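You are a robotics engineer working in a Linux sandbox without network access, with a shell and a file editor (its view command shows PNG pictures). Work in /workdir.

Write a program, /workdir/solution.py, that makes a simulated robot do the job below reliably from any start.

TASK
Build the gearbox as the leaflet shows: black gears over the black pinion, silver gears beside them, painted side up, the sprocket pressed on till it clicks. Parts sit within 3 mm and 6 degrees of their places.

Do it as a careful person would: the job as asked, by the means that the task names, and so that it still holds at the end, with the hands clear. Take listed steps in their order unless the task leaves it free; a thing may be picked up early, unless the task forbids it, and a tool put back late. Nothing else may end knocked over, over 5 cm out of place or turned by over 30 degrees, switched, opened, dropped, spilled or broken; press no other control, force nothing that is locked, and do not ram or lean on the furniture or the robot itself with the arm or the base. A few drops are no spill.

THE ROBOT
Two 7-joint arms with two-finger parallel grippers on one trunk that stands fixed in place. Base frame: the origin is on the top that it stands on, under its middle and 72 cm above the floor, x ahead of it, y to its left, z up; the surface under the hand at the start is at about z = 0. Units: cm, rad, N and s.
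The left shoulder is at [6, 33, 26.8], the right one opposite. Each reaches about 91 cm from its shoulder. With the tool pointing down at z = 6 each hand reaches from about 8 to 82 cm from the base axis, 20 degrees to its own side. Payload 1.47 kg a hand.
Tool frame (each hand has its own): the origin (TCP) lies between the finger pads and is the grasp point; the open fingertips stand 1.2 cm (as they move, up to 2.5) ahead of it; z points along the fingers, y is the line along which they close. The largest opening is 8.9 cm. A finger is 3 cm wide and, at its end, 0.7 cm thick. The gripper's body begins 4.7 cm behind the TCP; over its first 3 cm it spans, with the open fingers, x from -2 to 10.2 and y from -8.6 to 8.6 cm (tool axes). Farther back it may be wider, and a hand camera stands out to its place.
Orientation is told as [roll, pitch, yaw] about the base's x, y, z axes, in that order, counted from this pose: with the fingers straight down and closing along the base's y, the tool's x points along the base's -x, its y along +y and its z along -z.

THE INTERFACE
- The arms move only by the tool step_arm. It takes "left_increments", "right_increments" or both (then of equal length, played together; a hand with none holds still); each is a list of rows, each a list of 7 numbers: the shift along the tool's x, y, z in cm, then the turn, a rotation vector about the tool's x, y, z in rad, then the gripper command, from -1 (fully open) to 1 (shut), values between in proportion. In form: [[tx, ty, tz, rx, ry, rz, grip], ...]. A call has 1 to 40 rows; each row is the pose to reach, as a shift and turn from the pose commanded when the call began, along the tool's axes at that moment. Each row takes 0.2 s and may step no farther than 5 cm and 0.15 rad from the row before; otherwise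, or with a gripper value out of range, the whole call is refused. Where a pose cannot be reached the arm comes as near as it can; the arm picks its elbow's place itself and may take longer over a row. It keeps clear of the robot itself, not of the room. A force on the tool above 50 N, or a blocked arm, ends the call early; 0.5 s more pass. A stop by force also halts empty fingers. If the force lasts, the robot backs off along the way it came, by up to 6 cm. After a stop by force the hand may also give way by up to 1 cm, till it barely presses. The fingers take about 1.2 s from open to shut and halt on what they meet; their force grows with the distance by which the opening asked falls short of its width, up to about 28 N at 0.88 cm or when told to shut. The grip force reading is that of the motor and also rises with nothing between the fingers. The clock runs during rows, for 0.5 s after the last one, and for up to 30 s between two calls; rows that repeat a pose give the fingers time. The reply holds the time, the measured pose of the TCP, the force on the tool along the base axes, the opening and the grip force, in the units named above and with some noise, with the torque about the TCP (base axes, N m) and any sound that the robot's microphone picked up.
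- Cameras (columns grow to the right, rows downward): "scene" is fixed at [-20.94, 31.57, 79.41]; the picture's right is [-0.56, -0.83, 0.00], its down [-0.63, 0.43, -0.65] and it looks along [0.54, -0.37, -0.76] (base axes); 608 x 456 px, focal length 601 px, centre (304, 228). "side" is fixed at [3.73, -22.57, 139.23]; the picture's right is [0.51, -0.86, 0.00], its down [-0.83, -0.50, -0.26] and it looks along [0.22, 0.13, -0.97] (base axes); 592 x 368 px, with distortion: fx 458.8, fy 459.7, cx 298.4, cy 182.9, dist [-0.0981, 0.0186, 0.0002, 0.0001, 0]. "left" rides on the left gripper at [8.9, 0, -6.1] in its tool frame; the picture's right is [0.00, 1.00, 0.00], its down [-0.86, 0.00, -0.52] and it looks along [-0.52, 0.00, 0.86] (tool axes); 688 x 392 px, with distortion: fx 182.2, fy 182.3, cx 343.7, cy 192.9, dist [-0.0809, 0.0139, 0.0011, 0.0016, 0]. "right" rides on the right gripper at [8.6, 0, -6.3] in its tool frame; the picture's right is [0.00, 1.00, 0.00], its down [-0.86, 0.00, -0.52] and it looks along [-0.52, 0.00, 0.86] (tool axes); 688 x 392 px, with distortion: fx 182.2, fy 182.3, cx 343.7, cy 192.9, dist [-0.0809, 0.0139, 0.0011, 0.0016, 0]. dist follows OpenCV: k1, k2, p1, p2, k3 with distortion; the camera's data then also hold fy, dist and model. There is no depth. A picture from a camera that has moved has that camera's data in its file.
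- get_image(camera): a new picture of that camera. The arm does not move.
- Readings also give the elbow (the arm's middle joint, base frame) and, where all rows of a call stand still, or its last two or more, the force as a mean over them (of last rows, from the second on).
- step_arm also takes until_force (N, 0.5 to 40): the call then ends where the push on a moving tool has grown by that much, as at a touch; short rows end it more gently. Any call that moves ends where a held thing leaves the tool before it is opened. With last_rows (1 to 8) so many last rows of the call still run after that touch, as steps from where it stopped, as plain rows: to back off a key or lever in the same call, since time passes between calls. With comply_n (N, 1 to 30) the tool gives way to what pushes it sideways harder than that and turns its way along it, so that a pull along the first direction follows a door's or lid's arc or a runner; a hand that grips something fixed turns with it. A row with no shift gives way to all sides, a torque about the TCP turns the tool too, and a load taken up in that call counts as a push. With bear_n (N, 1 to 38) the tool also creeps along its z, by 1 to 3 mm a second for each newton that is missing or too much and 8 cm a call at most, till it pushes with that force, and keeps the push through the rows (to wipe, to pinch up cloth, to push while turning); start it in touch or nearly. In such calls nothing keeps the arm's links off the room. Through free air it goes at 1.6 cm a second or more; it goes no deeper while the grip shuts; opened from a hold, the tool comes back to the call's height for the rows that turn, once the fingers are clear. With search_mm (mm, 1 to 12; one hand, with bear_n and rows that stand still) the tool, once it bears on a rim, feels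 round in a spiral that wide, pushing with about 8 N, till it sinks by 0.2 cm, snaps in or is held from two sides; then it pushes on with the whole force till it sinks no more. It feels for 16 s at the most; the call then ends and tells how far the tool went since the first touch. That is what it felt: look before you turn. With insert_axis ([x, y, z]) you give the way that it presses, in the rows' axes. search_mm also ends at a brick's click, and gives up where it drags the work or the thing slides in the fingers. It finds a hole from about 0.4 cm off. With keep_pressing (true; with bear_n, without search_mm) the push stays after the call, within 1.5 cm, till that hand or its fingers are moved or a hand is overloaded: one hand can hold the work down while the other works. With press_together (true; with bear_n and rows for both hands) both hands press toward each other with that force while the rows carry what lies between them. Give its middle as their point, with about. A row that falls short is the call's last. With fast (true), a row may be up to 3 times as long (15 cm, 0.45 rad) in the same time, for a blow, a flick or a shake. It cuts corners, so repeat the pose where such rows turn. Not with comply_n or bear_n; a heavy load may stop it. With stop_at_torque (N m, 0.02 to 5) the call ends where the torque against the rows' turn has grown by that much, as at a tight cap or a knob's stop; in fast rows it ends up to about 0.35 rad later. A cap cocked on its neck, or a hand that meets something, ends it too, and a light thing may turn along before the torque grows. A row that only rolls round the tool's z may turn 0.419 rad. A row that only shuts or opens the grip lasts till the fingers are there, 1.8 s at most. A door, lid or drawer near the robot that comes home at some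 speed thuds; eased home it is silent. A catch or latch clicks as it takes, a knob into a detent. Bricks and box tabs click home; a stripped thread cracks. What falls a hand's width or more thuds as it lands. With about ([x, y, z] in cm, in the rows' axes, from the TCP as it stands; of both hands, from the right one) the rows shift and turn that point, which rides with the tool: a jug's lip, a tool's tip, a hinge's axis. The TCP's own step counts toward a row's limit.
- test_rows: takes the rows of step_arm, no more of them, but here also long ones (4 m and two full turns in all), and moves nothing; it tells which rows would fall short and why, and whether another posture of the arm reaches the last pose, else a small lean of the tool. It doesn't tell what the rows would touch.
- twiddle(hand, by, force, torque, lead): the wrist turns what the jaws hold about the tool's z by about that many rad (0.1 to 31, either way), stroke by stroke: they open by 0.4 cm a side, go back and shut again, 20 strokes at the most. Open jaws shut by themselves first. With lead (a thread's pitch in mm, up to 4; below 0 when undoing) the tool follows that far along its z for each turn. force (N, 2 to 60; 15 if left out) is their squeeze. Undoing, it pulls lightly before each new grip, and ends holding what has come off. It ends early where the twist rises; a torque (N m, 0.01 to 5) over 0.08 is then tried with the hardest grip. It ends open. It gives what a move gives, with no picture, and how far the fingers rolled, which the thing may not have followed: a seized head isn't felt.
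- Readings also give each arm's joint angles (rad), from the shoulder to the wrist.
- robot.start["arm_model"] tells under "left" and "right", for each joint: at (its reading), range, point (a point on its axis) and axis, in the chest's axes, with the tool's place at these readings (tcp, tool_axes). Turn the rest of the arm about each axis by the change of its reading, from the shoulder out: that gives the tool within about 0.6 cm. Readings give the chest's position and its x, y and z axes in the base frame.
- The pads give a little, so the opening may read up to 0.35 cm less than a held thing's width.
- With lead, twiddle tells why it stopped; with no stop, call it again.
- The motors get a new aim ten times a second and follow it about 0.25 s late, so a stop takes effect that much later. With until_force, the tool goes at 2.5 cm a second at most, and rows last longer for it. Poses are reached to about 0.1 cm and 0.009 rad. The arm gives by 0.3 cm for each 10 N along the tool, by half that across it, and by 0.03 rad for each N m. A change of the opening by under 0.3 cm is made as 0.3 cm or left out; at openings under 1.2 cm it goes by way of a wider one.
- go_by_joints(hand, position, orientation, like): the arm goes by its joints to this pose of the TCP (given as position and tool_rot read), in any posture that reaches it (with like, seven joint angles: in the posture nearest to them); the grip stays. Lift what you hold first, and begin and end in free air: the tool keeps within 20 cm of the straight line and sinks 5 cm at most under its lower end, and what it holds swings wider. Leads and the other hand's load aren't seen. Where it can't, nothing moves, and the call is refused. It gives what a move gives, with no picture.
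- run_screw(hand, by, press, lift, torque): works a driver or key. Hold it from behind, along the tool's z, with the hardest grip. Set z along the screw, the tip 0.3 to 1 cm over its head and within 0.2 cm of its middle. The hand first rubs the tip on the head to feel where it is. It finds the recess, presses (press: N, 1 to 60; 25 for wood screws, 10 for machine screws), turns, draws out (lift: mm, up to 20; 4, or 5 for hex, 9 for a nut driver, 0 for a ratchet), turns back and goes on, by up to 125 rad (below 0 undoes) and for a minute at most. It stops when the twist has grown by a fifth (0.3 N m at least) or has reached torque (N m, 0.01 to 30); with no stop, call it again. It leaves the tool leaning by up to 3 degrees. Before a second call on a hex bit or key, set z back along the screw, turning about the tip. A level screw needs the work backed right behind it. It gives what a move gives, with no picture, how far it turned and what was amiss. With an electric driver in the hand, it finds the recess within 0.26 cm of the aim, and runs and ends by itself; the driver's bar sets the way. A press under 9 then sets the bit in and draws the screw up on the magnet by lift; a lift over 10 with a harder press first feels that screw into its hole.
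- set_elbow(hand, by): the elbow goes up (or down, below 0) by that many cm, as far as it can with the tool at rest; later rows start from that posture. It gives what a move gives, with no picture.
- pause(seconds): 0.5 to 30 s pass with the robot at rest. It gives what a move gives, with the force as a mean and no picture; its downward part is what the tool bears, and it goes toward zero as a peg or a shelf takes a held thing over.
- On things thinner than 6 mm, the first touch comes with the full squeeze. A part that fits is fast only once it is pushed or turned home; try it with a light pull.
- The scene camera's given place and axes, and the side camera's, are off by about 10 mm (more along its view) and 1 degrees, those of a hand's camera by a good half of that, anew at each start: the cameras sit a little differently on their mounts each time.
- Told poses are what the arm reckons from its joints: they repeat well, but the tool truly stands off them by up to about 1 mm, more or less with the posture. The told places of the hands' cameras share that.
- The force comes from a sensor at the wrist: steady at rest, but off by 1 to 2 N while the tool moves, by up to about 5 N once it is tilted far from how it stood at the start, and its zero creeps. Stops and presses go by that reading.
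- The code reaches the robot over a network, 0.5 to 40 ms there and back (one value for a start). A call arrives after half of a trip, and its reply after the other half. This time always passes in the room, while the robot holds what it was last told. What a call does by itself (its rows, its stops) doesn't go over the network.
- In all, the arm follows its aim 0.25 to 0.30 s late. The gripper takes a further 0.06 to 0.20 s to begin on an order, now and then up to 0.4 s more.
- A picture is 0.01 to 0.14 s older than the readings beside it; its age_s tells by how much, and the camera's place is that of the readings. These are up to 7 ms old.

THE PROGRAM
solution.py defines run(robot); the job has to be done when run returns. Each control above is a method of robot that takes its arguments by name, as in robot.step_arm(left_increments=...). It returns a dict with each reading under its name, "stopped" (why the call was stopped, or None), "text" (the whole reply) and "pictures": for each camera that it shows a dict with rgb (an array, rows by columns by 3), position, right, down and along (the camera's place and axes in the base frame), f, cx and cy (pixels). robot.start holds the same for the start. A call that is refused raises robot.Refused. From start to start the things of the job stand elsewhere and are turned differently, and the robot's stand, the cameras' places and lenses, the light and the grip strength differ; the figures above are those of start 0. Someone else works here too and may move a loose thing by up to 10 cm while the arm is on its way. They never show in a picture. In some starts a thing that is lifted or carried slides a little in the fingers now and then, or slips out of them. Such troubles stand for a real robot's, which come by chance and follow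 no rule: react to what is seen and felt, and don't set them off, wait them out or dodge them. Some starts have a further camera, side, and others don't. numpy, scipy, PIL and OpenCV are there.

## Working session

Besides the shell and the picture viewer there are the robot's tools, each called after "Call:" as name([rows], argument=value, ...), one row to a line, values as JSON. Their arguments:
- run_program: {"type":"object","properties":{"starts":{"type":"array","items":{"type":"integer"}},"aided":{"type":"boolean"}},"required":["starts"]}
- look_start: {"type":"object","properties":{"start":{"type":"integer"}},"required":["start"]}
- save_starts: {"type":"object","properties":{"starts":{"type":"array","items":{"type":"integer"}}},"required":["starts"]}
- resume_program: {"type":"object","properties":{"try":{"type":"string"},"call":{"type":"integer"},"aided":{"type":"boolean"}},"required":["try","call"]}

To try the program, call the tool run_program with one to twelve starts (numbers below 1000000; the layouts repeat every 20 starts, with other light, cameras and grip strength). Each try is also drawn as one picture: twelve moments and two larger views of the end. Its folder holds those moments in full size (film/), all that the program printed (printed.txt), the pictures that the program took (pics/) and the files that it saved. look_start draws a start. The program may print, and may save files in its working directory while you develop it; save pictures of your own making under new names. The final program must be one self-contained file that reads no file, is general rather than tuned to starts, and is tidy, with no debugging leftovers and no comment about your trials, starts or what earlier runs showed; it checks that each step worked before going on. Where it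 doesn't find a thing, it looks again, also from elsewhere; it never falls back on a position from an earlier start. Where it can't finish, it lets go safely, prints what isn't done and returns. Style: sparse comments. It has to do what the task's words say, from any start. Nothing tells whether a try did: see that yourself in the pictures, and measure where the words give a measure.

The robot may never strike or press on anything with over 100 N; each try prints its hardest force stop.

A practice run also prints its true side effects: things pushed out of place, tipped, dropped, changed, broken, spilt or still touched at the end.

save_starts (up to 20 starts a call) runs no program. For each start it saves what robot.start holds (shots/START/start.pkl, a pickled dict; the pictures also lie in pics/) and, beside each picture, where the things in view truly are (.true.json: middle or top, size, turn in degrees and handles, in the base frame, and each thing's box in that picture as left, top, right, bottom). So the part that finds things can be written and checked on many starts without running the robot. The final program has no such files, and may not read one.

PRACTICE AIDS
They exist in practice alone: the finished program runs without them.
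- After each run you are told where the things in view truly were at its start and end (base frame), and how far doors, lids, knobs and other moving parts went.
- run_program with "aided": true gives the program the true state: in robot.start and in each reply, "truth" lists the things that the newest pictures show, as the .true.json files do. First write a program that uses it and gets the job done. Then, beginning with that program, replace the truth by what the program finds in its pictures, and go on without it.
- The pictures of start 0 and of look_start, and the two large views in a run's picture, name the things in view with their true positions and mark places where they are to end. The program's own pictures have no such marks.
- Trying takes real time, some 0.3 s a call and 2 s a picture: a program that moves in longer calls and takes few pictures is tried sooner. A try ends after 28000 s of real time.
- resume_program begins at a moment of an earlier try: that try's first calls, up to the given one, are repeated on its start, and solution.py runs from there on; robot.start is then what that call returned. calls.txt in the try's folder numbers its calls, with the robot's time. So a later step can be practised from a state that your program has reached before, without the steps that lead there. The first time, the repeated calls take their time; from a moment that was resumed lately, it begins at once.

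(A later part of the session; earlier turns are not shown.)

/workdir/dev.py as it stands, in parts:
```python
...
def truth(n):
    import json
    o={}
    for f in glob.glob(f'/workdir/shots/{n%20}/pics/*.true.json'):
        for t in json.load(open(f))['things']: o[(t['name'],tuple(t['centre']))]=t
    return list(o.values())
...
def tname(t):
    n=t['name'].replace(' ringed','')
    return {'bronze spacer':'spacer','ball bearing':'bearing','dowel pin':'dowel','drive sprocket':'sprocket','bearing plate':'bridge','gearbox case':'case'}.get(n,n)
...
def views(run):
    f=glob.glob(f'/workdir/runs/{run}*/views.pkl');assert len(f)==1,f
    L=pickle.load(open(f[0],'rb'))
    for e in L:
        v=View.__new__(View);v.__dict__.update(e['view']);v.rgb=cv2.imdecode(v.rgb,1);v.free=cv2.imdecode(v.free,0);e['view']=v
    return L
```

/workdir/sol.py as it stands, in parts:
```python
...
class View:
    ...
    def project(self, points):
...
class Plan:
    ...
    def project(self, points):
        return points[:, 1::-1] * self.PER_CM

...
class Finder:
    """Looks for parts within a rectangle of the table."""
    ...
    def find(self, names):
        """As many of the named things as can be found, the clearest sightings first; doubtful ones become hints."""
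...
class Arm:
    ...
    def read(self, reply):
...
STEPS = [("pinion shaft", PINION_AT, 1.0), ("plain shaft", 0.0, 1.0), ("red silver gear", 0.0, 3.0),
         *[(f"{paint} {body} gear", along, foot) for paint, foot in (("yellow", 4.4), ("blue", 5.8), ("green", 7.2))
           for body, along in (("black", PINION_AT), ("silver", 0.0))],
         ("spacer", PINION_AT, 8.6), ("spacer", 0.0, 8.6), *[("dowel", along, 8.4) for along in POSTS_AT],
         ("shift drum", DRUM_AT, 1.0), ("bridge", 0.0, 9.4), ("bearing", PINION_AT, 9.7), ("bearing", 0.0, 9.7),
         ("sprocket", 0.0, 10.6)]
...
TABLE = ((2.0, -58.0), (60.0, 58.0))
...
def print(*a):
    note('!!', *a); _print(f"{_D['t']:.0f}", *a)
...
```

```bash
cd /workdir; sed -n 261,500p src/h_*.py; cat tmp/mk2.py hooks.py dev.py tmp/dw.py
```

```text
        if not arm.to_height(places[best, 2] + 2.0, step=2.0, touch=6):
            arm.to_height(places[best, 2] - 0.8, step=0.2, touch=3)
        self.release()

    def held_shift(self, view, most_slide=0.0):
        """How far the held part seems to sit from where it is thought to be, along the tool's axes."""
        thing, axes = self.carried(view.tcp, view.tool_axes), view.tool_axes
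        # The bridge's tapered sides can drive it lengthwise through the fingers.
        lengthwise, directions = ([0, -0.5, 0.5], axes.T) if thing.name == "bridge" else ([0], axes.T[1:])
        fits = [refine(thing.shape, [view], (thing.pose[0] + axes @ start, thing.pose[1]), directions)
                for start in lattice(lengthwise, [0], np.arange(0, most_slide + 0.1, 0.4))]
        pose, _ = max(fits, key=lambda fit: fit[1] + 0.15 * (fit is fits[0]))
        note("held", self.held.pose[0], "fit", (pose[0] - thing.pose[0]) @ axes, _)
        return (pose[0] - thing.pose[0]) @ axes

    def measure_held(self, view):
        """Corrects the held part's place by a picture: between the fingers, and where it has slid."""
        x, y, z = self.held_shift(view, 3.2 if self.held.name in SHAFTS else 0.0) - self.bias * UP
        self.held.pose = self.held.pose[0] + [x * (abs(x) > 0.25), y, z * (z > 0.18)], self.held.pose[1]

    def working_axes(self):
        """The tool's axes over the case: fingers down, closing across the row of shafts."""
        place, frame = self.case.pose
        return min((frame @ tool_axes(yaw) for yaw in (0, np.pi)),
                   key=lambda axes: abs(self.arm.polar(place, axes)[3] - 2.4))

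    def tool_for(self, along, foot):
        """The tool's pose that holds the part upright with its foot at a place in the case."""
        place, frame = self.case.pose
        if self.held.name == "bridge":
            axes = frame @ self.held.pose[1].T
        else:
            axes = self.working_axes()
            axes = turn(np.cross(axes @ self.held.pose[1][:, 2], UP)) @ axes
        return place + frame @ [along, 0, foot] - axes @ self.held.pose[0], axes

    def foot_height(self):
        return self.carried(self.arm.place, self.arm.axes).pose[0][2] - self.case.pose[0][2]

    def bring(self, along, mouth):
        """Carries the part to just over its seat, measuring the case and the part on the way."""
        arm = self.arm
        for _ in range(3):
            place, axes = self.tool_for(along, mouth + 1.2)
            height = max(self.carrying_height(axes), place[2])
            arm.travel(place, axes, height)
            view = arm.look()
            if self.locate_case(view) < 1.0:
                break
        self.measure_held(view)
        if height > place[2] + 3:
            place, axes = self.tool_for(along, mouth + 1.2)
            arm.go(np.r_[place[:2], height], axes)
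            if arm.go(place, step=2.0, touch=8):
                raise Trouble("it met something over its seat")
            arm.blend(10)
            view = arm.look()
            self.locate_case(view)
            self.measure_held(view)
        arm.go(*self.tool_for(along, mouth + 0.5), step=1.0)

    def thread(self, along, goal, enough, force):
        """Lowers the part toward the goal till it is below enough; where it is stopped, tries round about.

        Returns whether it touched.
        """
        arm = self.arm
        for probe in PROBES:
            place, axes = self.tool_for(along, goal)
            arm.go(np.r_[(place + probe)[:2], arm.aim[0][2]], axes, step=0.5)
            before = arm.place - place
            touched = arm.go(place + probe, step=0.2, touch=force)
            note("thread", probe[:2], before[:2], (arm.place - place)[:2], self.foot_height(), touched, arm.force)
            if not touched or self.foot_height() < enough:
                return touched
            arm.to_height(arm.place[2] + 0.35, step=0.5)
        raise Trouble("it does not go into its seat")

    def insert(self, name, along, home):
        """Puts the held part into its seat, as far as it goes while held."""
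        arm, shaft_top = self.arm, 10.4 if along == PINION_AT else 11.8
        self.bring(along, 2.7 if name in SHAFTS else 9.4 if name == "dowel" else shaft_top)
        if name in SHAFTS:
            self.thread(along, home - 0.3, home + 0.9, 7)
        elif name == "dowel":
            if not self.thread(along, 8.6, 9.35, 2):
                raise Trouble("its tight hole is not felt")
            arm.press([4, 7, 8])
        elif name == "bearing":
            self.thread(along, home + 0.1, 10.3 if along else 10.8, 4)
        elif name == "sprocket":
            self.thread(along, home, 11.2, 8)
            arm.press(PRESS, self.hear_click)
            note("sprocket", self.foot_height(), self.clicked)
        else:
            palm_clear = 12.3 - 4.7 - self.held.pose[0][2]
            self.thread(along, max(home - 0.2, palm_clear), max(home + 0.5, 9.6), 7)
        self.release()

    def hear_click(self):
        self.clicked |= any(line.startswith("heard") and ("snap" in line or "click" in line)
                            for line in self.arm.text.splitlines())
        return self.clicked

    def push_home(self, name, along, home, forces):
        """Presses on a part's top with the fingertips; returns how far it still stands above its place."""
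        arm, spread = self.arm, 0.0 if name == "dowel" else 1.7 if name in ("spacer", "sprocket") else 2.0
        top = self.seated(name, along, home).pose[0] + (SHAPES[name].height + finger_reach(spread)) * UP
        axes = self.working_axes()
        if np.linalg.norm(arm.aim[0][:2] - top[:2]) > 2:
            arm.travel(top, axes)
        arm.go(np.r_[top[:2], max(arm.aim[0][2], top[2] + 2.2)], axes, step=1.0)
        arm.work_fingers(spread)
        if not arm.go(top - 0.35 * UP, step=0.15, touch=2):
            raise Absent("the fingertips do not feel it in its seat")
        first = arm.place[2] - top[2]
        rise = arm.press(forces, lambda: name == "sprocket" and self.hear_click()) - top[2]
        note("pressed", first, rise, arm.place - top)
        arm.to_height(top[2] + 2.5, step=1.0, loaded=True)
        return rise

    def inspect(self, name, along, home):
        """Looks at a seat from the side; returns how far the part stands above its place, or None if it is missing."""
        arm, rises = self.arm, np.arange(-0.3, 1.0 if name in RACKED else 12.0 - home, 0.05)
        for aside in (6, -5):
            across = self.case.pose[1][:, 1] * np.sign(self.case.pose[1][0, 1])
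            arm.travel(self.seated(name, along, home).pose[0] + aside * across, self.working_axes(), TRAVEL_Z + 1)
            view = arm.look()
            self.locate_case(view)
            thing = self.seated(name, along, home)
            scores = scan(thing.shape, [view], thing.pose, rises[:, None] * UP)
            note("inspect", name, rises[scores.argmax()], scores.max())
            if scores.max() > (0.16 if name in SHAFTS else 0.28):
                return rises[scores.argmax()]
        return None

    def finish(self, name, along, home):
        """Presses a part home where it needs that, and makes sure that it is there."""
        if name == "dowel":
            if all(self.push_home(name, along, home, PRESS) > 0.15 for _ in range(2)):
                raise Trouble("it does not go home")
            return
        if name == "bearing" or name == "sprocket" and not self.clicked:
            self.push_home(name, along, home, PRESS)
        for _ in range(3):
            rise = self.inspect(name, along, home)
            if name == "sprocket" and self.clicked:
                return
            if rise is None:
                raise Absent("it is not seen in its seat")
            if rise < 0.25 or name in SHAFTS:
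                return
            self.push_home(name, along, home, PRESS if name in ("bearing", "sprocket") else [5, 10, 15])
        raise Trouble("it does not go home")

    def let_go(self, stuck):
        """Ends a failed attempt with an empty hand, clear of the work."""
        arm = self.arm
        for _ in range(3):
            try:
                if self.held and not arm.least_opening:
                    self.last_seen[self.held.name], self.held = self.carried(arm.place, arm.axes).middle, None
                if not self.held and arm.grip > 0.99 and arm.opening > 0.3:
                    arm.work_fingers(arm.opening + SPARE)
                if stuck:
                    arm.reset()
                if self.held:
                    self.set_down()
                if arm.aim[0][2] < TRAVEL_Z:
                    arm.to_height(TRAVEL_Z, step=2.0)
                return
            except Trouble as trouble:
                print(f"While letting go: {trouble}")
                stuck = isinstance(trouble, Stuck)
        if self.held:
            arm.to_height(2.0, step=0.4, touch=3)
            self.release()

    def lost_at_seat(self, name, along, home):
        """Whether the part left the hand right over its seat."""
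        seat = self.seated(name, along, home).pose[0]
        return name in self.last_seen and np.linalg.norm((self.last_seen[name] - seat)[:2]) < 1.0

    def install(self, name, along, home):
        self.last_seen.pop(name, None)
        at_seat, searches = False, 0
        for self.setbacks in range(10):
            try:
                if not at_seat:
                    self.fetch(name)
                    self.insert(name, along, home)
                self.finish(name, along, home)
                self.built.append((name, along, home))
                return
            except Trouble as trouble:
                print(f"{name}: {trouble}")
                self.let_go(isinstance(trouble, Stuck))
                at_seat = self.lost_at_seat(name, along, home) and not isinstance(trouble, Absent)
                searches += isinstance(trouble, Lost)
                if searches == 4:
                    break
        raise Trouble(f"the {name} could not be fitted")

    def fetch(self, name):
        """Takes a part squarely, after laying it down anew where it cannot be taken so."""
        for _ in range(5):
            if self.missing(name):
                self.search(name)
            thing, grasp = self.choose(name)
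            self.pick(thing, grasp)
            if grasp.square:
                return
            self.set_down()
        raise Trouble("it does not come to lie level")


def run(robot):
    job = Job(robot)
    try:
        job.survey()
        for step in STEPS:
            job.install(*step)
    except Trouble as trouble:
        print(f"Stopped: {trouble}. Not done:", ", ".join(step[0] for step in STEPS[len(job.built):]))
    for arm in job.arms:
        with suppress(Trouble):
            arm.park()
from dev import *
def make(drops):
    build('solution.py',sab=f'''
_rng=np.random.default_rng()
_SAB.update({{k:[int(h) for h in _rng.integers(0,10,n)] for k,n in {drops}.items()}})
_keep=set(_SAB); _done=set(); _inst=Job.install
def _install(self,name,along,home):
    i=len(self.built)
    if i in _keep:
        try: _inst(self,name,along,home); _done.add(i); return
        except Trouble as t: _print('FAILED',t); note('FAILED',t)
    self.built.append((name,along,home))
Job.install=_install
Job.known=lambda self:[self.case]+self.loose+[self.seated(*s) for i,s in enumerate(self.built) if i in _done]
''')
if __name__=='__main__': make({0:1,1:1,11:1,12:1,13:1})


# ======== development hooks (not part of the final program)
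import pickle as _pk, traceback as _tb, time as _tm, inspect as _insp
_D = {'t': 0, 'log': [], 'lines': [], 'job': None, 'calls': 0}
def _fmt(a):
    if isinstance(a, (float, np.floating)): return f"{a:.2f}"
    if isinstance(a, np.ndarray): return '[' + ' '.join(f"{x:.2f}" for x in a.ravel()) + ']'
    return str(a)
def note(*a):
    _D['lines'].append(f"{_D['t']:.0f} v{len(_D['log'])-1} " + ' '.join(_fmt(x) for x in a))
_print = print
def print(*a):
    note('!!', *a); _print(f"{_D['t']:.0f}", *a)
class _Robot:
    def __init__(s, r): s._r = r; s.start = r.start; s.Refused = r.Refused
    def __getattr__(s, n):
        f = getattr(s._r, n)
        def g(**k):
            if _D['t'] > 2200: raise RuntimeError('cap')
            t0 = _tm.time(); s0 = _D['t']; r = f(**k); _D['calls'] += 1
            key = n + ('_touch' if 'until_force' in k else ''); a = _D.setdefault('time', {}).setdefault(key, [0, 0, 0]); a[0] += 1; a[1] += _tm.time() - t0; a[2] += r.get('time_s', s0) - s0
            _D['t'] = r.get('time_s', _D['t']); _D['truth'] = r.get('truth')
            if n == 'step_arm':
                ex = [l[:220] for l in r['text'].split('\n') if l.strip() and not l.startswith(('left', 'right', 'chest', 'time', 'stops so')) and 'force on the tool changed' not in l and l != 'stopped: None']
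                if ex: note('text', ex, 'opening', r['left_opening'], r['right_opening'])
                for h in HANDS:
                    if h + '_increments' in k and (r[h + '_elbow'][2] < 33 or abs(r[h + '_joint angles'][2]) > 2.1): note('odd posture', h, r[h + '_elbow'], r[h + '_joint angles'])
            if n == 'go_by_joints': note('RESET', k['hand'], r[k['hand'] + '_joint angles'])
            if n == 'test_rows' and 'every row is in reach' not in r['text']: note('test', r['text'][:6], r['text'].partition('(')[2][:90].replace('\n', ' '))
            return r
        return g
_look = Arm.look
def _look2(self):
    v = _look(self); j = _D['job']
    _D['log'].append(dict(view=v, hand=self.hand, by=_insp.stack()[1].function, t=_D['t'], truth=_D.get('truth'), step=len(j.built),
        held=j.held and (j.held.name, j.held.pose), case=j.case and j.case.pose, loose=[(t.name, t.pose, t.score) for t in j.loose], seen=dict(j.last_seen)))
    return v
Arm.look = _look2
_init = Job.__init__
def _init2(self, robot):
    _D['job'] = self; _init(self, robot)
Job.__init__ = _init2
_survey = Job.survey
def _survey2(self):
    t = _tm.time(); _survey(self)
    note('survey', round(_tm.time() - t), len(self.loose), [(t.name, t.middle.round(1).tolist(), round(np.degrees(t.tilt)), round(float(t.score), 2)) for t in self.loose if t.tilt > 0.01 or t.score < 0.55])
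Job.survey = _survey2
_run = run
_SAB = {}   # step -> [stage, ...]
_SKIP = None
#SAB
_bring = Job.bring
def _drop(self):
    arm = self.arm; lo = arm.least_opening
    arm.work_fingers(arm.opening + 0.6); arm.least_opening = lo; arm.grip = 1.0
    note('SABOTAGE', arm.place); arm.go(arm.aim[0], hold=5, loaded=True)
def _bring2(self, along, mouth):
    todo = _SAB.get(len(self.built))
    if todo:
        st = todo.pop(0); arm = self.arm
        place, axes = self.tool_for(along, mouth + 1.2); h = max(self.carrying_height(axes), place[2])
        if st == 'flip':
            global settling
            keep = settling; settling = lambda name, rise, drop: keep(name, -rise, drop)
            try:
                name = self.held.name; self.set_down(); self.search(name)
                for _ in range(3):
                    th = next(t for t in self.loose if t.name == name); note('flipping', np.degrees(th.tilt))
                    if th.tilt > 2.9: break
                    g = min((g for g in plan_grasps(th, self.room(th), [arm], False)), key=lambda g: g.cost)
                    self.pick(th, g); self.set_down(); self.search(name)
            finally: settling = keep
            raise Trouble('flipped')
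        if isinstance(st, int): arm.to_height(arm.aim[0][2] + st)
        elif st != 'lift': arm.to_height(h)
        if isinstance(st, float): arm.travel(arm.aim[0] + st * (place - arm.aim[0]), arm.aim[1], h)
        if isinstance(st, tuple): arm.travel(self.case.pose[0] + self.case.pose[1] @ [st[0], st[1], 0], axes, h)
        if st == 'seat': _bring(self, along, mouth)
        _drop(self)
    _bring(self, along, mouth)
Job.bring = _bring2
def run(robot):
    t = _tm.time()
    try: _run(_Robot(robot))
    except Exception as e: _print('CRASH', repr(e)[:150]); note(_tb.format_exc())
    for e in _D['log']:
        v = e['view']; d = dict(v.__dict__); d['rgb'] = cv2.imencode('.png', d['rgb'])[1]; d['free'] = cv2.imencode('.png', d['free'])[1]; e['view'] = d
    _pk.dump(_D['log'], open('views.pkl', 'wb'))
    note({k: [round(x) for x in v] for k, v in _D['time'].items()})
    open('notes.txt', 'w').write('\n'.join(_D['lines']) + '\n')
    _print('built', len(_D['job'].built), 'sim', _D['t'], 'real', round(_tm.time() - t), 'calls', _D['calls'], 'views', len(_D['log']))
import sys,glob,pickle,time,importlib,numpy as np,cv2,os
np.set_printoptions(suppress=True,linewidth=220,precision=2)
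def build(out='sol.py',hooks=True,sab=''):
    s=''.join(open(f).read() for f in sorted(glob.glob('/workdir/src/*.py')))
    if hooks: s+=open('/workdir/hooks.py').read().replace('#SAB',sab)
    open('/workdir/'+out,'w').write(s.rstrip('\n')+'\n')
build()
import sol
from sol import *
import builtins; print=builtins.print
from geo import grid
GOOD=[n for n in range(20,40) if n not in (24,27,31)]
def truth(n):
    import json
    o={}
    for f in glob.glob(f'/workdir/shots/{n%20}/pics/*.true.json'):
        for t in json.load(open(f))['things']: o[(t['name'],tuple(t['centre']))]=t
    return list(o.values())
def load(n,cache=True):
    s,L=pickle.load(open(glob.glob(f'/workdir/runs/0[12][019]_start{n}/log.pkl')[0],'rb'))
    V={};M={}
    f=f'/workdir/tmp/mount{n}.pkl'
    for h in HANDS:
        M[h]=Mount(s['pictures'][h],np.array(s[h+'_position']),Rotation.from_euler('xyz',s[h+'_tool_rot']).as_matrix()@TOOL_DOWN,np.array([6,33 if h=='left' else -33,0.]))
        V[h]=[View(p,M[h],r[h+'_opening']) for t,c,p,r,T in L if c==h]
    if cache and os.path.exists(f):
        c=pickle.load(open(f,'rb'))
        for h in HANDS:
            M[h].origin,M[h].axes,M[h].droop=c[h]
            for v in V[h]: v.set_mount(M[h])
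    else:
        for h in HANDS:
            t=time.time();b=calibrate(M[h],V[h])
            print(n,h,M[h].origin-M[h].told_origin,np.degrees(turn_vector(M[h].axes@M[h].told_axes.T)),np.degrees(M[h].droop),round(time.time()-t,1))
        pickle.dump({h:(M[h].origin,M[h].axes,M[h].droop) for h in HANDS},open(f,'wb'))
    return V,M
def loadg(n):
    V,M=load(n)
    for h in HANDS:
        g=wood_gain(V[h])
        for v in V[h]: v.gain=g
    return V['left']+V['right']
def tname(t):
    n=t['name'].replace(' ringed','')
    return {'bronze spacer':'spacer','ball bearing':'bearing','dowel pin':'dowel','drive sprocket':'sprocket','bearing plate':'bridge','gearbox case':'case'}.get(n,n)
def overlay(shape,view,pose,size=200):
    p=Patch(view,shape,pose,0.3)
    if not p.usable: return np.zeros((size,2*size,3),np.uint8)
    a=np.clip(p.colours,0,255).astype(np.uint8)[:,:,::-1];k=size/max(a.shape[:2])
    a=cv2.resize(a,None,fx=k,fy=k,interpolation=cv2.INTER_CUBIC)
    b=a.copy();l=cv2.resize(p.labels(pose,8),a.shape[1::-1],interpolation=cv2.INTER_NEAREST)
    e=(l!=np.roll(l,1,0))|(l!=np.roll(l,1,1));b[e]=(255,0,255)
    return np.hstack([a,b])

def views(run):
    f=glob.glob(f'/workdir/runs/{run}*/views.pkl');assert len(f)==1,f
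    L=pickle.load(open(f[0],'rb'))
    for e in L:
        v=View.__new__(View);v.__dict__.update(e['view']);v.rgb=cv2.imdecode(v.rgb,1);v.free=cv2.imdecode(v.free,0);e['view']=v
    return L
from dev import *
import re
for run in sys.argv[1:]:
    L=views(run); print('=====',run)
    for l in open(glob.glob(f'runs/{run}*/notes.txt')[0]):
        w=l.split(); i=int(w[1][1:]) if len(w)>1 and w[1][0]=='v' else -1
        if i<0 or L[i]['step'] not in (11,12): continue
        if w[2] in ('press','case','test','text','RESET','odd'): continue
        extra=''
        if w[2] in('grasp','last','held','grip'):
            extra=[(t['centre'],t.get('tilt')) for t in L[i]['truth'] if tname(t)=='dowel' and t['centre'][2]<10.5 and not (abs(t['centre'][2]-3)<0.05 and t.get('tilt')<3) or tname(t)=='dowel' and t['centre'][2]>12]
        if w[2]=='grip': continue
        print(l.strip()[:170],extra)
```

```bash
cd /workdir; ./py tmp/dw.py 032_start82 | cut -c1-250 | head -70; ./py tmp/dw.py 032_start90 | cut -c1-250 | head -50
```

```text
===== 032_start82
244 v42 last look [-0.18 -0.11 0.00] 0.79 0.75 []
249 v43 held [-0.02 0.00 3.76] fit [0.00 0.00 -0.01] 0.45 []
254 v43 SABOTAGE [23.89 -17.84 15.04] 
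256 v43 !! dowel: it slipped out of the fingers 
266 v46 grasp dowel [24.62 -18.33 3.00] 0.00 left 1.41 [24.62 -18.33 5.68] [54.60 -1.22 5.68 2.53 0.00 0.00 0.00] True [([24.3, -18.1, 3.3], 34)]
276 v47 last look [-0.06 -0.09 0.00] 0.50 0.49 [([24.3, -18.1, 3.3], 34)]
281 v48 held [-0.16 -0.00 3.93] fit [-0.00 -0.08 -0.08] 0.41 [([24.1, -18.0, 3.3], 19)]
287 v49 held [-0.16 -0.00 3.93] fit [-0.00 -0.08 -0.09] 0.21 [([28.7, 6.4, 16.3], 17)]
291 v49 thread [0.00 0.00] [-0.03 -0.02] [0.01 -0.07] 9.19 True [-0.50 -0.40 0.60] 
307 v49 !! dowel: the fingertips do not feel it in its seat 
397 v74 !! dowel: it is not found 
442 v74 !! dowel: the fingertips do not feel it in its seat 
593 v105 !! dowel: it is not found 
616 v105 !! dowel: the fingertips do not feel it in its seat 
778 v136 !! dowel: it is not found 
806 v136 !! dowel: the fingertips do not feel it in its seat 
955 v167 !! dowel: it is not found 
955 v167 FAILED the dowel could not be fitted 
1078 v195 !! dowel: it is not found 
1167 v217 !! dowel: it is not found 
1255 v239 !! dowel: it is not found 
1327 v261 !! dowel: it is not found 
1327 v261 FAILED the dowel could not be fitted 
1327 v261 grasp shift drum [44.04 -7.48 6.80] 0.00 right 0.79 [44.04 -7.48 10.16] [45.81 0.59 10.16 2.42 0.00 0.00 0.00] True [([30.8, 4.6, 2.7], 90)]
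===== 032_start90
242 v42 last look [0.02 -0.10 0.00] 0.79 0.71 []
248 v43 held [-0.02 -0.00 3.77] fit [-0.00 -0.04 -0.02] 0.54 []
252 v43 SABOTAGE [23.98 -28.01 15.04] 
254 v43 !! dowel: it slipped out of the fingers 
296 v46 grasp dowel [23.92 -32.10 3.00] 0.00 left 8.02 [23.92 -32.10 5.68] [67.52 -1.30 5.68 2.35 0.00 0.00 0.00] True [([23.0, -20.9, 1.9], 90)]
310 v47 last look [0.03 -0.03 0.00] 0.80 0.72 [([23.0, -20.9, 1.9], 90)]
315 v48 held [0.05 -0.00 3.76] fit [0.00 -0.01 -0.01] 0.57 [([23.0, -20.9, 1.9], 90)]
320 v49 held [0.05 -0.00 3.76] fit [-0.00 -0.07 -0.20] 0.62 [([23.0, -20.9, 1.9], 90), ([28.4, -3.7, 16.1], 1)]
325 v49 thread [0.00 0.00] [0.05 -0.05] [-0.02 -0.03] 9.17 True [0.50 -1.10 -0.70] 
355 v49 pressed 0.64 -0.03 [0.00 -0.02 0.01] 
356 v49 !! dowel: no way to take it is found 
376 v52 !! dowel: no way to take it is found 
410 v55 !! dowel: no way to take it is found 
501 v77 !! dowel: no way to take it is found 
547 v80 !! dowel: no way to take it is found 
575 v83 !! dowel: no way to take it is found 
603 v86 !! dowel: no way to take it is found 
691 v108 !! dowel: no way to take it is found 
735 v111 !! dowel: no way to take it is found 
766 v114 !! dowel: no way to take it is found 
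786 v114 FAILED the dowel could not be fitted 
786 v114 grasp shift drum [43.96 -17.57 6.80] 0.00 right 0.71 [43.96 -17.57 10.16] [40.98 0.39 10.16 2.48 0.00 0.00 0.00] True [([23.0, -20.9, 1.9], 90)]
```

```bash
cd /workdir; cat > tmp/slips.py <<'E'
import glob,re
for f in sorted(glob.glob('runs/*/notes.txt')):
    L=open(f).read().split('\n')
    for i,l in enumerate(L):
        if 'slipped out' in l and '!!' in l:
            prev=[p for p in L[max(0,i-6):i] if ' text ' not in p]
            if any('SABOTAGE' in p for p in prev[-2:]): continue
            p=prev[-1].split()
            print(f[5:16],l.split('!!')[1].split(':')[0],'| after',p[2],int(l.split()[0])-int(p[0]),'s')
E
./py tmp/slips.py; ls runs | tail -50 | tr '\n' ' '
```

```text
023_start22  blue silver gear | after grip 2 s
023_start22  blue silver gear | after grip 4 s
026_start46  red silver gear | after set 2 s
026_start46  red silver gear | after set 7 s
026_start46  red silver gear | after held 2 s
027_start69  yellow black gear | after held 2 s
027_start69  yellow black gear | after held 4 s
027_start79  blue silver gear | after held 3 s
027_start79  bridge | after held 2 s
027_start79  bridge | after set 7 s
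029_start44  blue silver gear | after held 5 s
029_start44  bearing | after held 2 s
029_start44  sprocket | after held 3 s
029_start58  green silver gear | after held 3 s
029_start58  bridge | after held 1 s
029_start58  bridge | after held 3 s
030_start51  yellow silver gear | after held 3 s
030_start51  sprocket | after held 6 s
030_start53  green black gear | after held 1 s
030_start53  bearing | after held 3 s
030_start54  sprocket | after held 4 s
030_start55  dowel | after held 3 s
030_start56  yellow silver gear | after held 3 s
030_start99  red silver gear | after set 7 s
030_start99  blue silver gear | after held 3 s
030_start99  sprocket | after held 3 s
032_start83  plain shaft | after held 3 s
032_start95  pinion shaft | after held 2 s
025_start41 025_start43 025_start45 025_start46 025_start49 025_start52 025_start57 025_start59 026_start41 026_start46 027_start62 027_start63 027_start64 027_start65 027_start66 027_start69 027_start71 027_start72 027_start74 027_start77 027_start78 027_start79 028_start78 029_start44 029_start58 030_start40 030_start42 030_start47 030_start48 030_start50 030_start51 030_start53 030_start54 030_start55 030_start56 030_start61 030_start99 031_start56 032_start60 032_start81 032_start82 032_start83 032_start85 032_start86 032_start88 032_start90 032_start92 032_start95 032_start96 032_start97 
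```

```bash
cd /workdir; cat > tmp/d1.py <<'E'
from dev import *
def crop(run,idx,p,half=3.0,size=260):
    L=views(run); out=[]
    for i in idx:
        v=L[i]['view']; c=v.project(np.array(p)); s=half*v.focal[0]/((np.array(p)-v.origin)@v.axes[:,2])
        M=np.array([[size/2/s,0,size/2-c[0]*size/2/s],[0,size/2/s,size/2-c[1]*size/2/s]])
        out.append(cv2.warpAffine(v.rgb[:,:,::-1],M,(size,size),flags=cv2.INTER_CUBIC))
    return np.hstack(out)
if __name__=='__main__':
    a=crop('032_start82',[44,45,46,47],[24.3,-18.1,3.3])
    b=crop('032_start82',[50,51,52,75],[30.8,4.6,2.7],4)
    c=crop('032_start90',[50,51,52,53],[23,-20.9,1.9],4)
    cv2.imwrite('tmp/o.png',np.vstack([a,b,c]))
E
PYTHONPATH=tmp:$PYTHONPATH ./py tmp/d1.py
```

```text
(no output)
```

View /workdir/tmp/o.png

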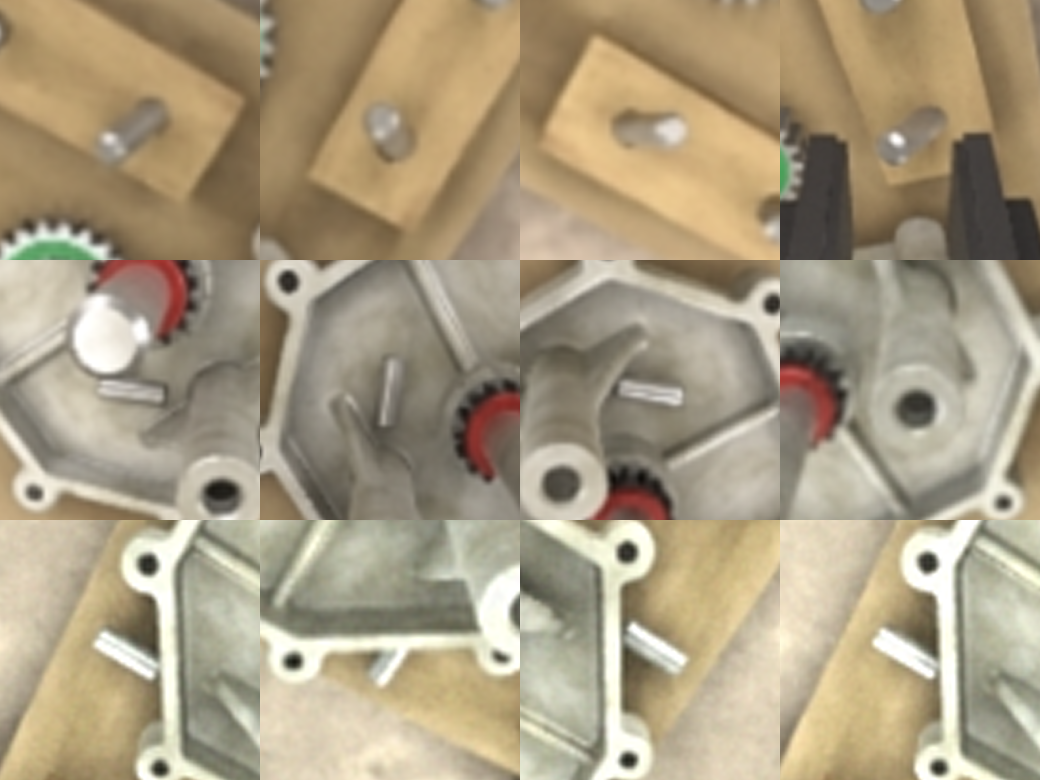

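```bash
cd /workdir; cat tmp/t12.py tmp/t17.py; cat tmp/t3.out | cut -c1-220 | tail -30
```

```text
from dev import *
class R: 
    Refused=Exception
def arms():
    s=pickle.load(open('shots/0/start.pkl','rb')); R.start=s
    return [Arm(R,h) for h in HANDS]
def state(run,i0,skip=False):
    L=views(run); e=L[i0]
    V=[x['view'] for x in L[:22]]
    board=Finder(V,*TABLE).board
    case=Thing('case',e['case']); loose=[Thing(*x) for x in e['loose']]
    first=[Thing(*x) for x in L[22]['loose']]+[Thing(n,(np.array(t['centre'])-[0,0,4.7],np.eye(3))) for t in truth(int(run[-2:])) for n in [tname(t)] if n=='pinion shaft']
    fx=fixtures([case]+first); racks=[t.pose[0][:2] for t in first if t.name in RACKED]
    built=[Thing(n,(case.pose[0]+case.pose[1]@[a,0,f],case.pose[1])) for k,(n,a,f) in enumerate(STEPS[:e['step']]) if not skip or k in (0,1,11,12,13)]
    known=[case]+loose+built
    return L,board,fx,racks,known
if __name__=='__main__':
  AR=arms()
  for run,i0,name,skip in (('027_start63',49,'dowel',1),('027_start65',30,'plain shaft',1),('027_start77',48,'dowel',1),('027_start66',63,'yellow black gear',0),('027_start72',95,'blue silver gear',0),('027_start79',133,'bearing',0),('027_start79',96,'bridge',0)):
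    L,board,fx,racks,known=state(run,i0,skip)
    room=Room(board,fx+[b for t in known for b in blocks_of(t)])
    V=[x['view'] for x in L[i0:i0+3] if x['by']=='look_round']; spot=L[i0]['seen'][name]
    t=time.time(); F=Finder(V,spot[:2]-16,spot[:2]+16,room,known,racks); f=F.find([name])
    T=[(t_['centre'],t_.get('tilt')) for t_ in L[i0]['truth'] if tname(t_)==name]
    print(run,name,len(V),round(time.time()-t),'s truth',T)
    for th in f+F.hints[:3]:
        g=sorted([g for sq in (True,False) for g in plan_grasps(th,room,AR,sq)],key=lambda g:g.cost)
        print('   ','found' if th in f else 'hint',th.middle,round(np.degrees(th.tilt)),round(th.score,2),g and (g[0].arm.hand,round(g[0].cost,1),g[0].place,g[0].arm.polar(g[0].place,g[0].axes)[3:]))
from t12 import *
AR=arms()
for run,i0,n,name,skip in (('030_start55',75,3,'dowel',0),('030_start55',78,22,'dowel',0),('027_start63',49,3,'dowel',1),('027_start65',30,3,'plain shaft',1),('027_start77',48,3,'dowel',1)):
    L,board,fx,racks,known=state(run,i0,skip)
    room=Room(board,fx+[b for t in known for b in blocks_of(t)])
    V=[x['view'] for x in L[i0:i0+n]]; spot=L[i0]['seen'][name]
    t=time.time(); F=Finder(V,*((spot[:2]-16,spot[:2]+16) if n==3 else TABLE),room,known,racks,[x['view'] for x in L[:22]]); f=F.find([name])
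    T=[(t_['centre'],t_.get('tilt')) for t_ in L[i0]['truth'] if tname(t_)==name]
    print(run,name,len(V),round(time.time()-t),'s truth',T)
    for th in f+F.hints[:3]:
        g=sorted([g for sq in (True,False) for g in plan_grasps(th,room,AR,sq)],key=lambda g:g.cost)
        print('   ','found' if th in f else 'hint',th.middle,round(np.degrees(th.tilt)),round(th.score,2),g and (g[0].arm.hand,round(g[0].cost,1),g[0].place,g[0].arm.polar(g[0].place,g[0].axes)[3:]))
20 19 32 bad [] odd [('bearing', [20.4, -25.5, 1.4], 50, 0.71)] hints []
21 19 21 bad [] odd [] hints []
22 19 32 bad [] odd [('bearing', [20.0, -31.1, 1.3], 38, 0.78)] hints []
23 19 27 bad [] odd [] hints []
25 19 22 bad [] odd [] hints []
26 19 23 bad [] odd [] hints []
28 18 258 bad [] odd [] hints [('bearing', [33.9, -50.5, 1.5], 0.42), ('bearing', [28.8, -56.5, 1.7], 0.29), ('bearing', [46.5, -50.9, 1.5], 0.25)]
29 19 23 bad [] odd [] hints []
30 19 33 bad [] odd [('bearing', [20.2, -29.3, 1.3], 49, 0.65)] hints []
32 19 24 bad [] odd [] hints []
33 18 34 bad [] odd [('red silver gear', [18.7, 28.8, 1.6], 11, 0.8)] hints [('bearing', [44.0, -29.4, 3.2], 0.18), ('bearing', [59.2, -40.9, 1.8], 0.16)]
34 19 46 bad [] odd [('spacer', [53.1, -2.4, 0.9], 89, 0.72), ('bearing', [20.4, -27.5, 1.4], 49, 0.63)] hints []
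35 18 49 bad [] odd [('spacer', [52.9, -3.3, 1.0], 86, 0.68)] hints [('bearing', [41.4, -31.8, 2.9], 0.28)]
36 19 47 bad [] odd [('yellow black gear', [20.2, 14.6, 1.5], 53, 0.85)] hints []
37 19 21 bad [] odd [] hints []
38 19 19 bad [] odd [] hints []
39 19 18 bad [] odd [] hints []
```

```bash
cd /workdir; grep -h " survey " runs/030_start{48,53,55}/notes.txt runs/032_start{88,95}/notes.txt | cut -c1-260; grep -h -A3 "grasp bearing" runs/030_start{48,53}/notes.txt | cut -c1-200 | grep grasp; cat > tmp/d2.py <<'E'
from dev import *
for run in ('030_start48','030_start53','030_start55'):
    L=views(run); V=[x['view'] for x in L[:22]]
    t=time.time(); F=Finder(V,*TABLE); f=F.find(["case"]+[s[0] for s in STEPS])
    print(run,len(f),round(time.time()-t),[(x['centre'],x.get('tilt')) for x in truth(int(run[-2:])) if tname(x)=='bearing'])
    for th in [x for x in f if x.name=='bearing']+F.hints[:3]: print('   ',th in f,th.name,th.middle,round(np.degrees(th.tilt)),round(th.score,2))
E
./py tmp/d2.py
```

```text
68 v21 survey 265 18 [('bearing', [15.3, -23.4, 1.5], 48, 0.87)]
68 v21 survey 248 18 [('red silver gear', [18.7, 28.8, 1.6], 15, 0.88), ('bearing', [20.6, -28.4, 1.5], 63, 0.78)]
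68 v21 survey 260 17 [('spacer', [53.0, -3.3, 0.9], 85, 0.73)]
68 v21 survey 328 18 [('bearing', [15.2, -23.5, 1.5], 48, 0.87)]
64 v21 survey 310 17 [('spacer', [52.9, -3.4, 1.1], 86, 0.75)]
771 v90 grasp bearing [33.84 -6.45 1.95] 0.00 left 2.82 [33.84 -6.45 4.31] [48.28 -0.96 4.31 4.10 0.00 0.00 0.00] True
826 v94 grasp bearing [15.29 -23.40 1.46] 47.64 left 48.14 [16.29 -23.39 4.06] [57.32 -1.39 4.06 4.54 0.00 0.00 0.00] False
869 v99 grasp bearing [36.89 22.08 1.95] 0.00 left 1.02 [36.89 22.08 4.31] [32.76 -0.34 4.31 2.43 0.00 0.00 0.00] True
780 v92 grasp bearing [22.36 -35.37 1.95] 0.00 left 12.23 [22.36 -35.37 4.31] [70.30 -1.34 4.31 2.38 0.00 0.00 0.00] True
823 v96 grasp bearing [26.88 -32.43 1.95] 0.00 left 3.50 [26.88 -32.43 4.31] [68.68 -1.26 4.31 2.31 0.00 0.00 0.00] True
871 v101 grasp bearing [25.74 -31.67 1.95] 0.00 left 3.93 [25.74 -31.67 4.31] [67.61 -1.27 4.31 1.54 0.00 0.00 0.00] True
935 v105 grasp bearing [20.61 -28.42 1.54] 63.14 right 30.15 [19.73 -28.43 3.67] [14.47 0.32 3.67 3.44 0.00 -0.31 -0.00] False
981 v110 grasp bearing [42.97 16.05 1.95] 0.00 right 1.61 [42.97 16.05 4.31] [61.43 0.92 4.31 2.50 0.00 0.00 0.00] True
030_start48 19 34 [([15.3, -23.4, 1.4], 47), ([33.9, -6.4, 2.0], 0)]
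    True bearing [33.84 -6.45  1.95] 0 0.93
    True bearing [ 15.29 -23.4    1.46] 48 0.87
030_start53 19 35 [([20.5, -28.3, 1.6], 62), ([22.3, -35.3, 2.0], 0)]
    True bearing [ 22.36 -35.37   1.95] 0 0.93
    True bearing [ 20.61 -28.42   1.54] 63 0.78
030_start55 18 42 [([50.1, -22.9, 2.0], 0), ([21.0, -47.7, 1.5], 51)]
    True bearing [ 50.14 -22.77   1.95] 0 0.8
    False bearing [ 21.05 -47.49   1.5 ] 51 0.44
```

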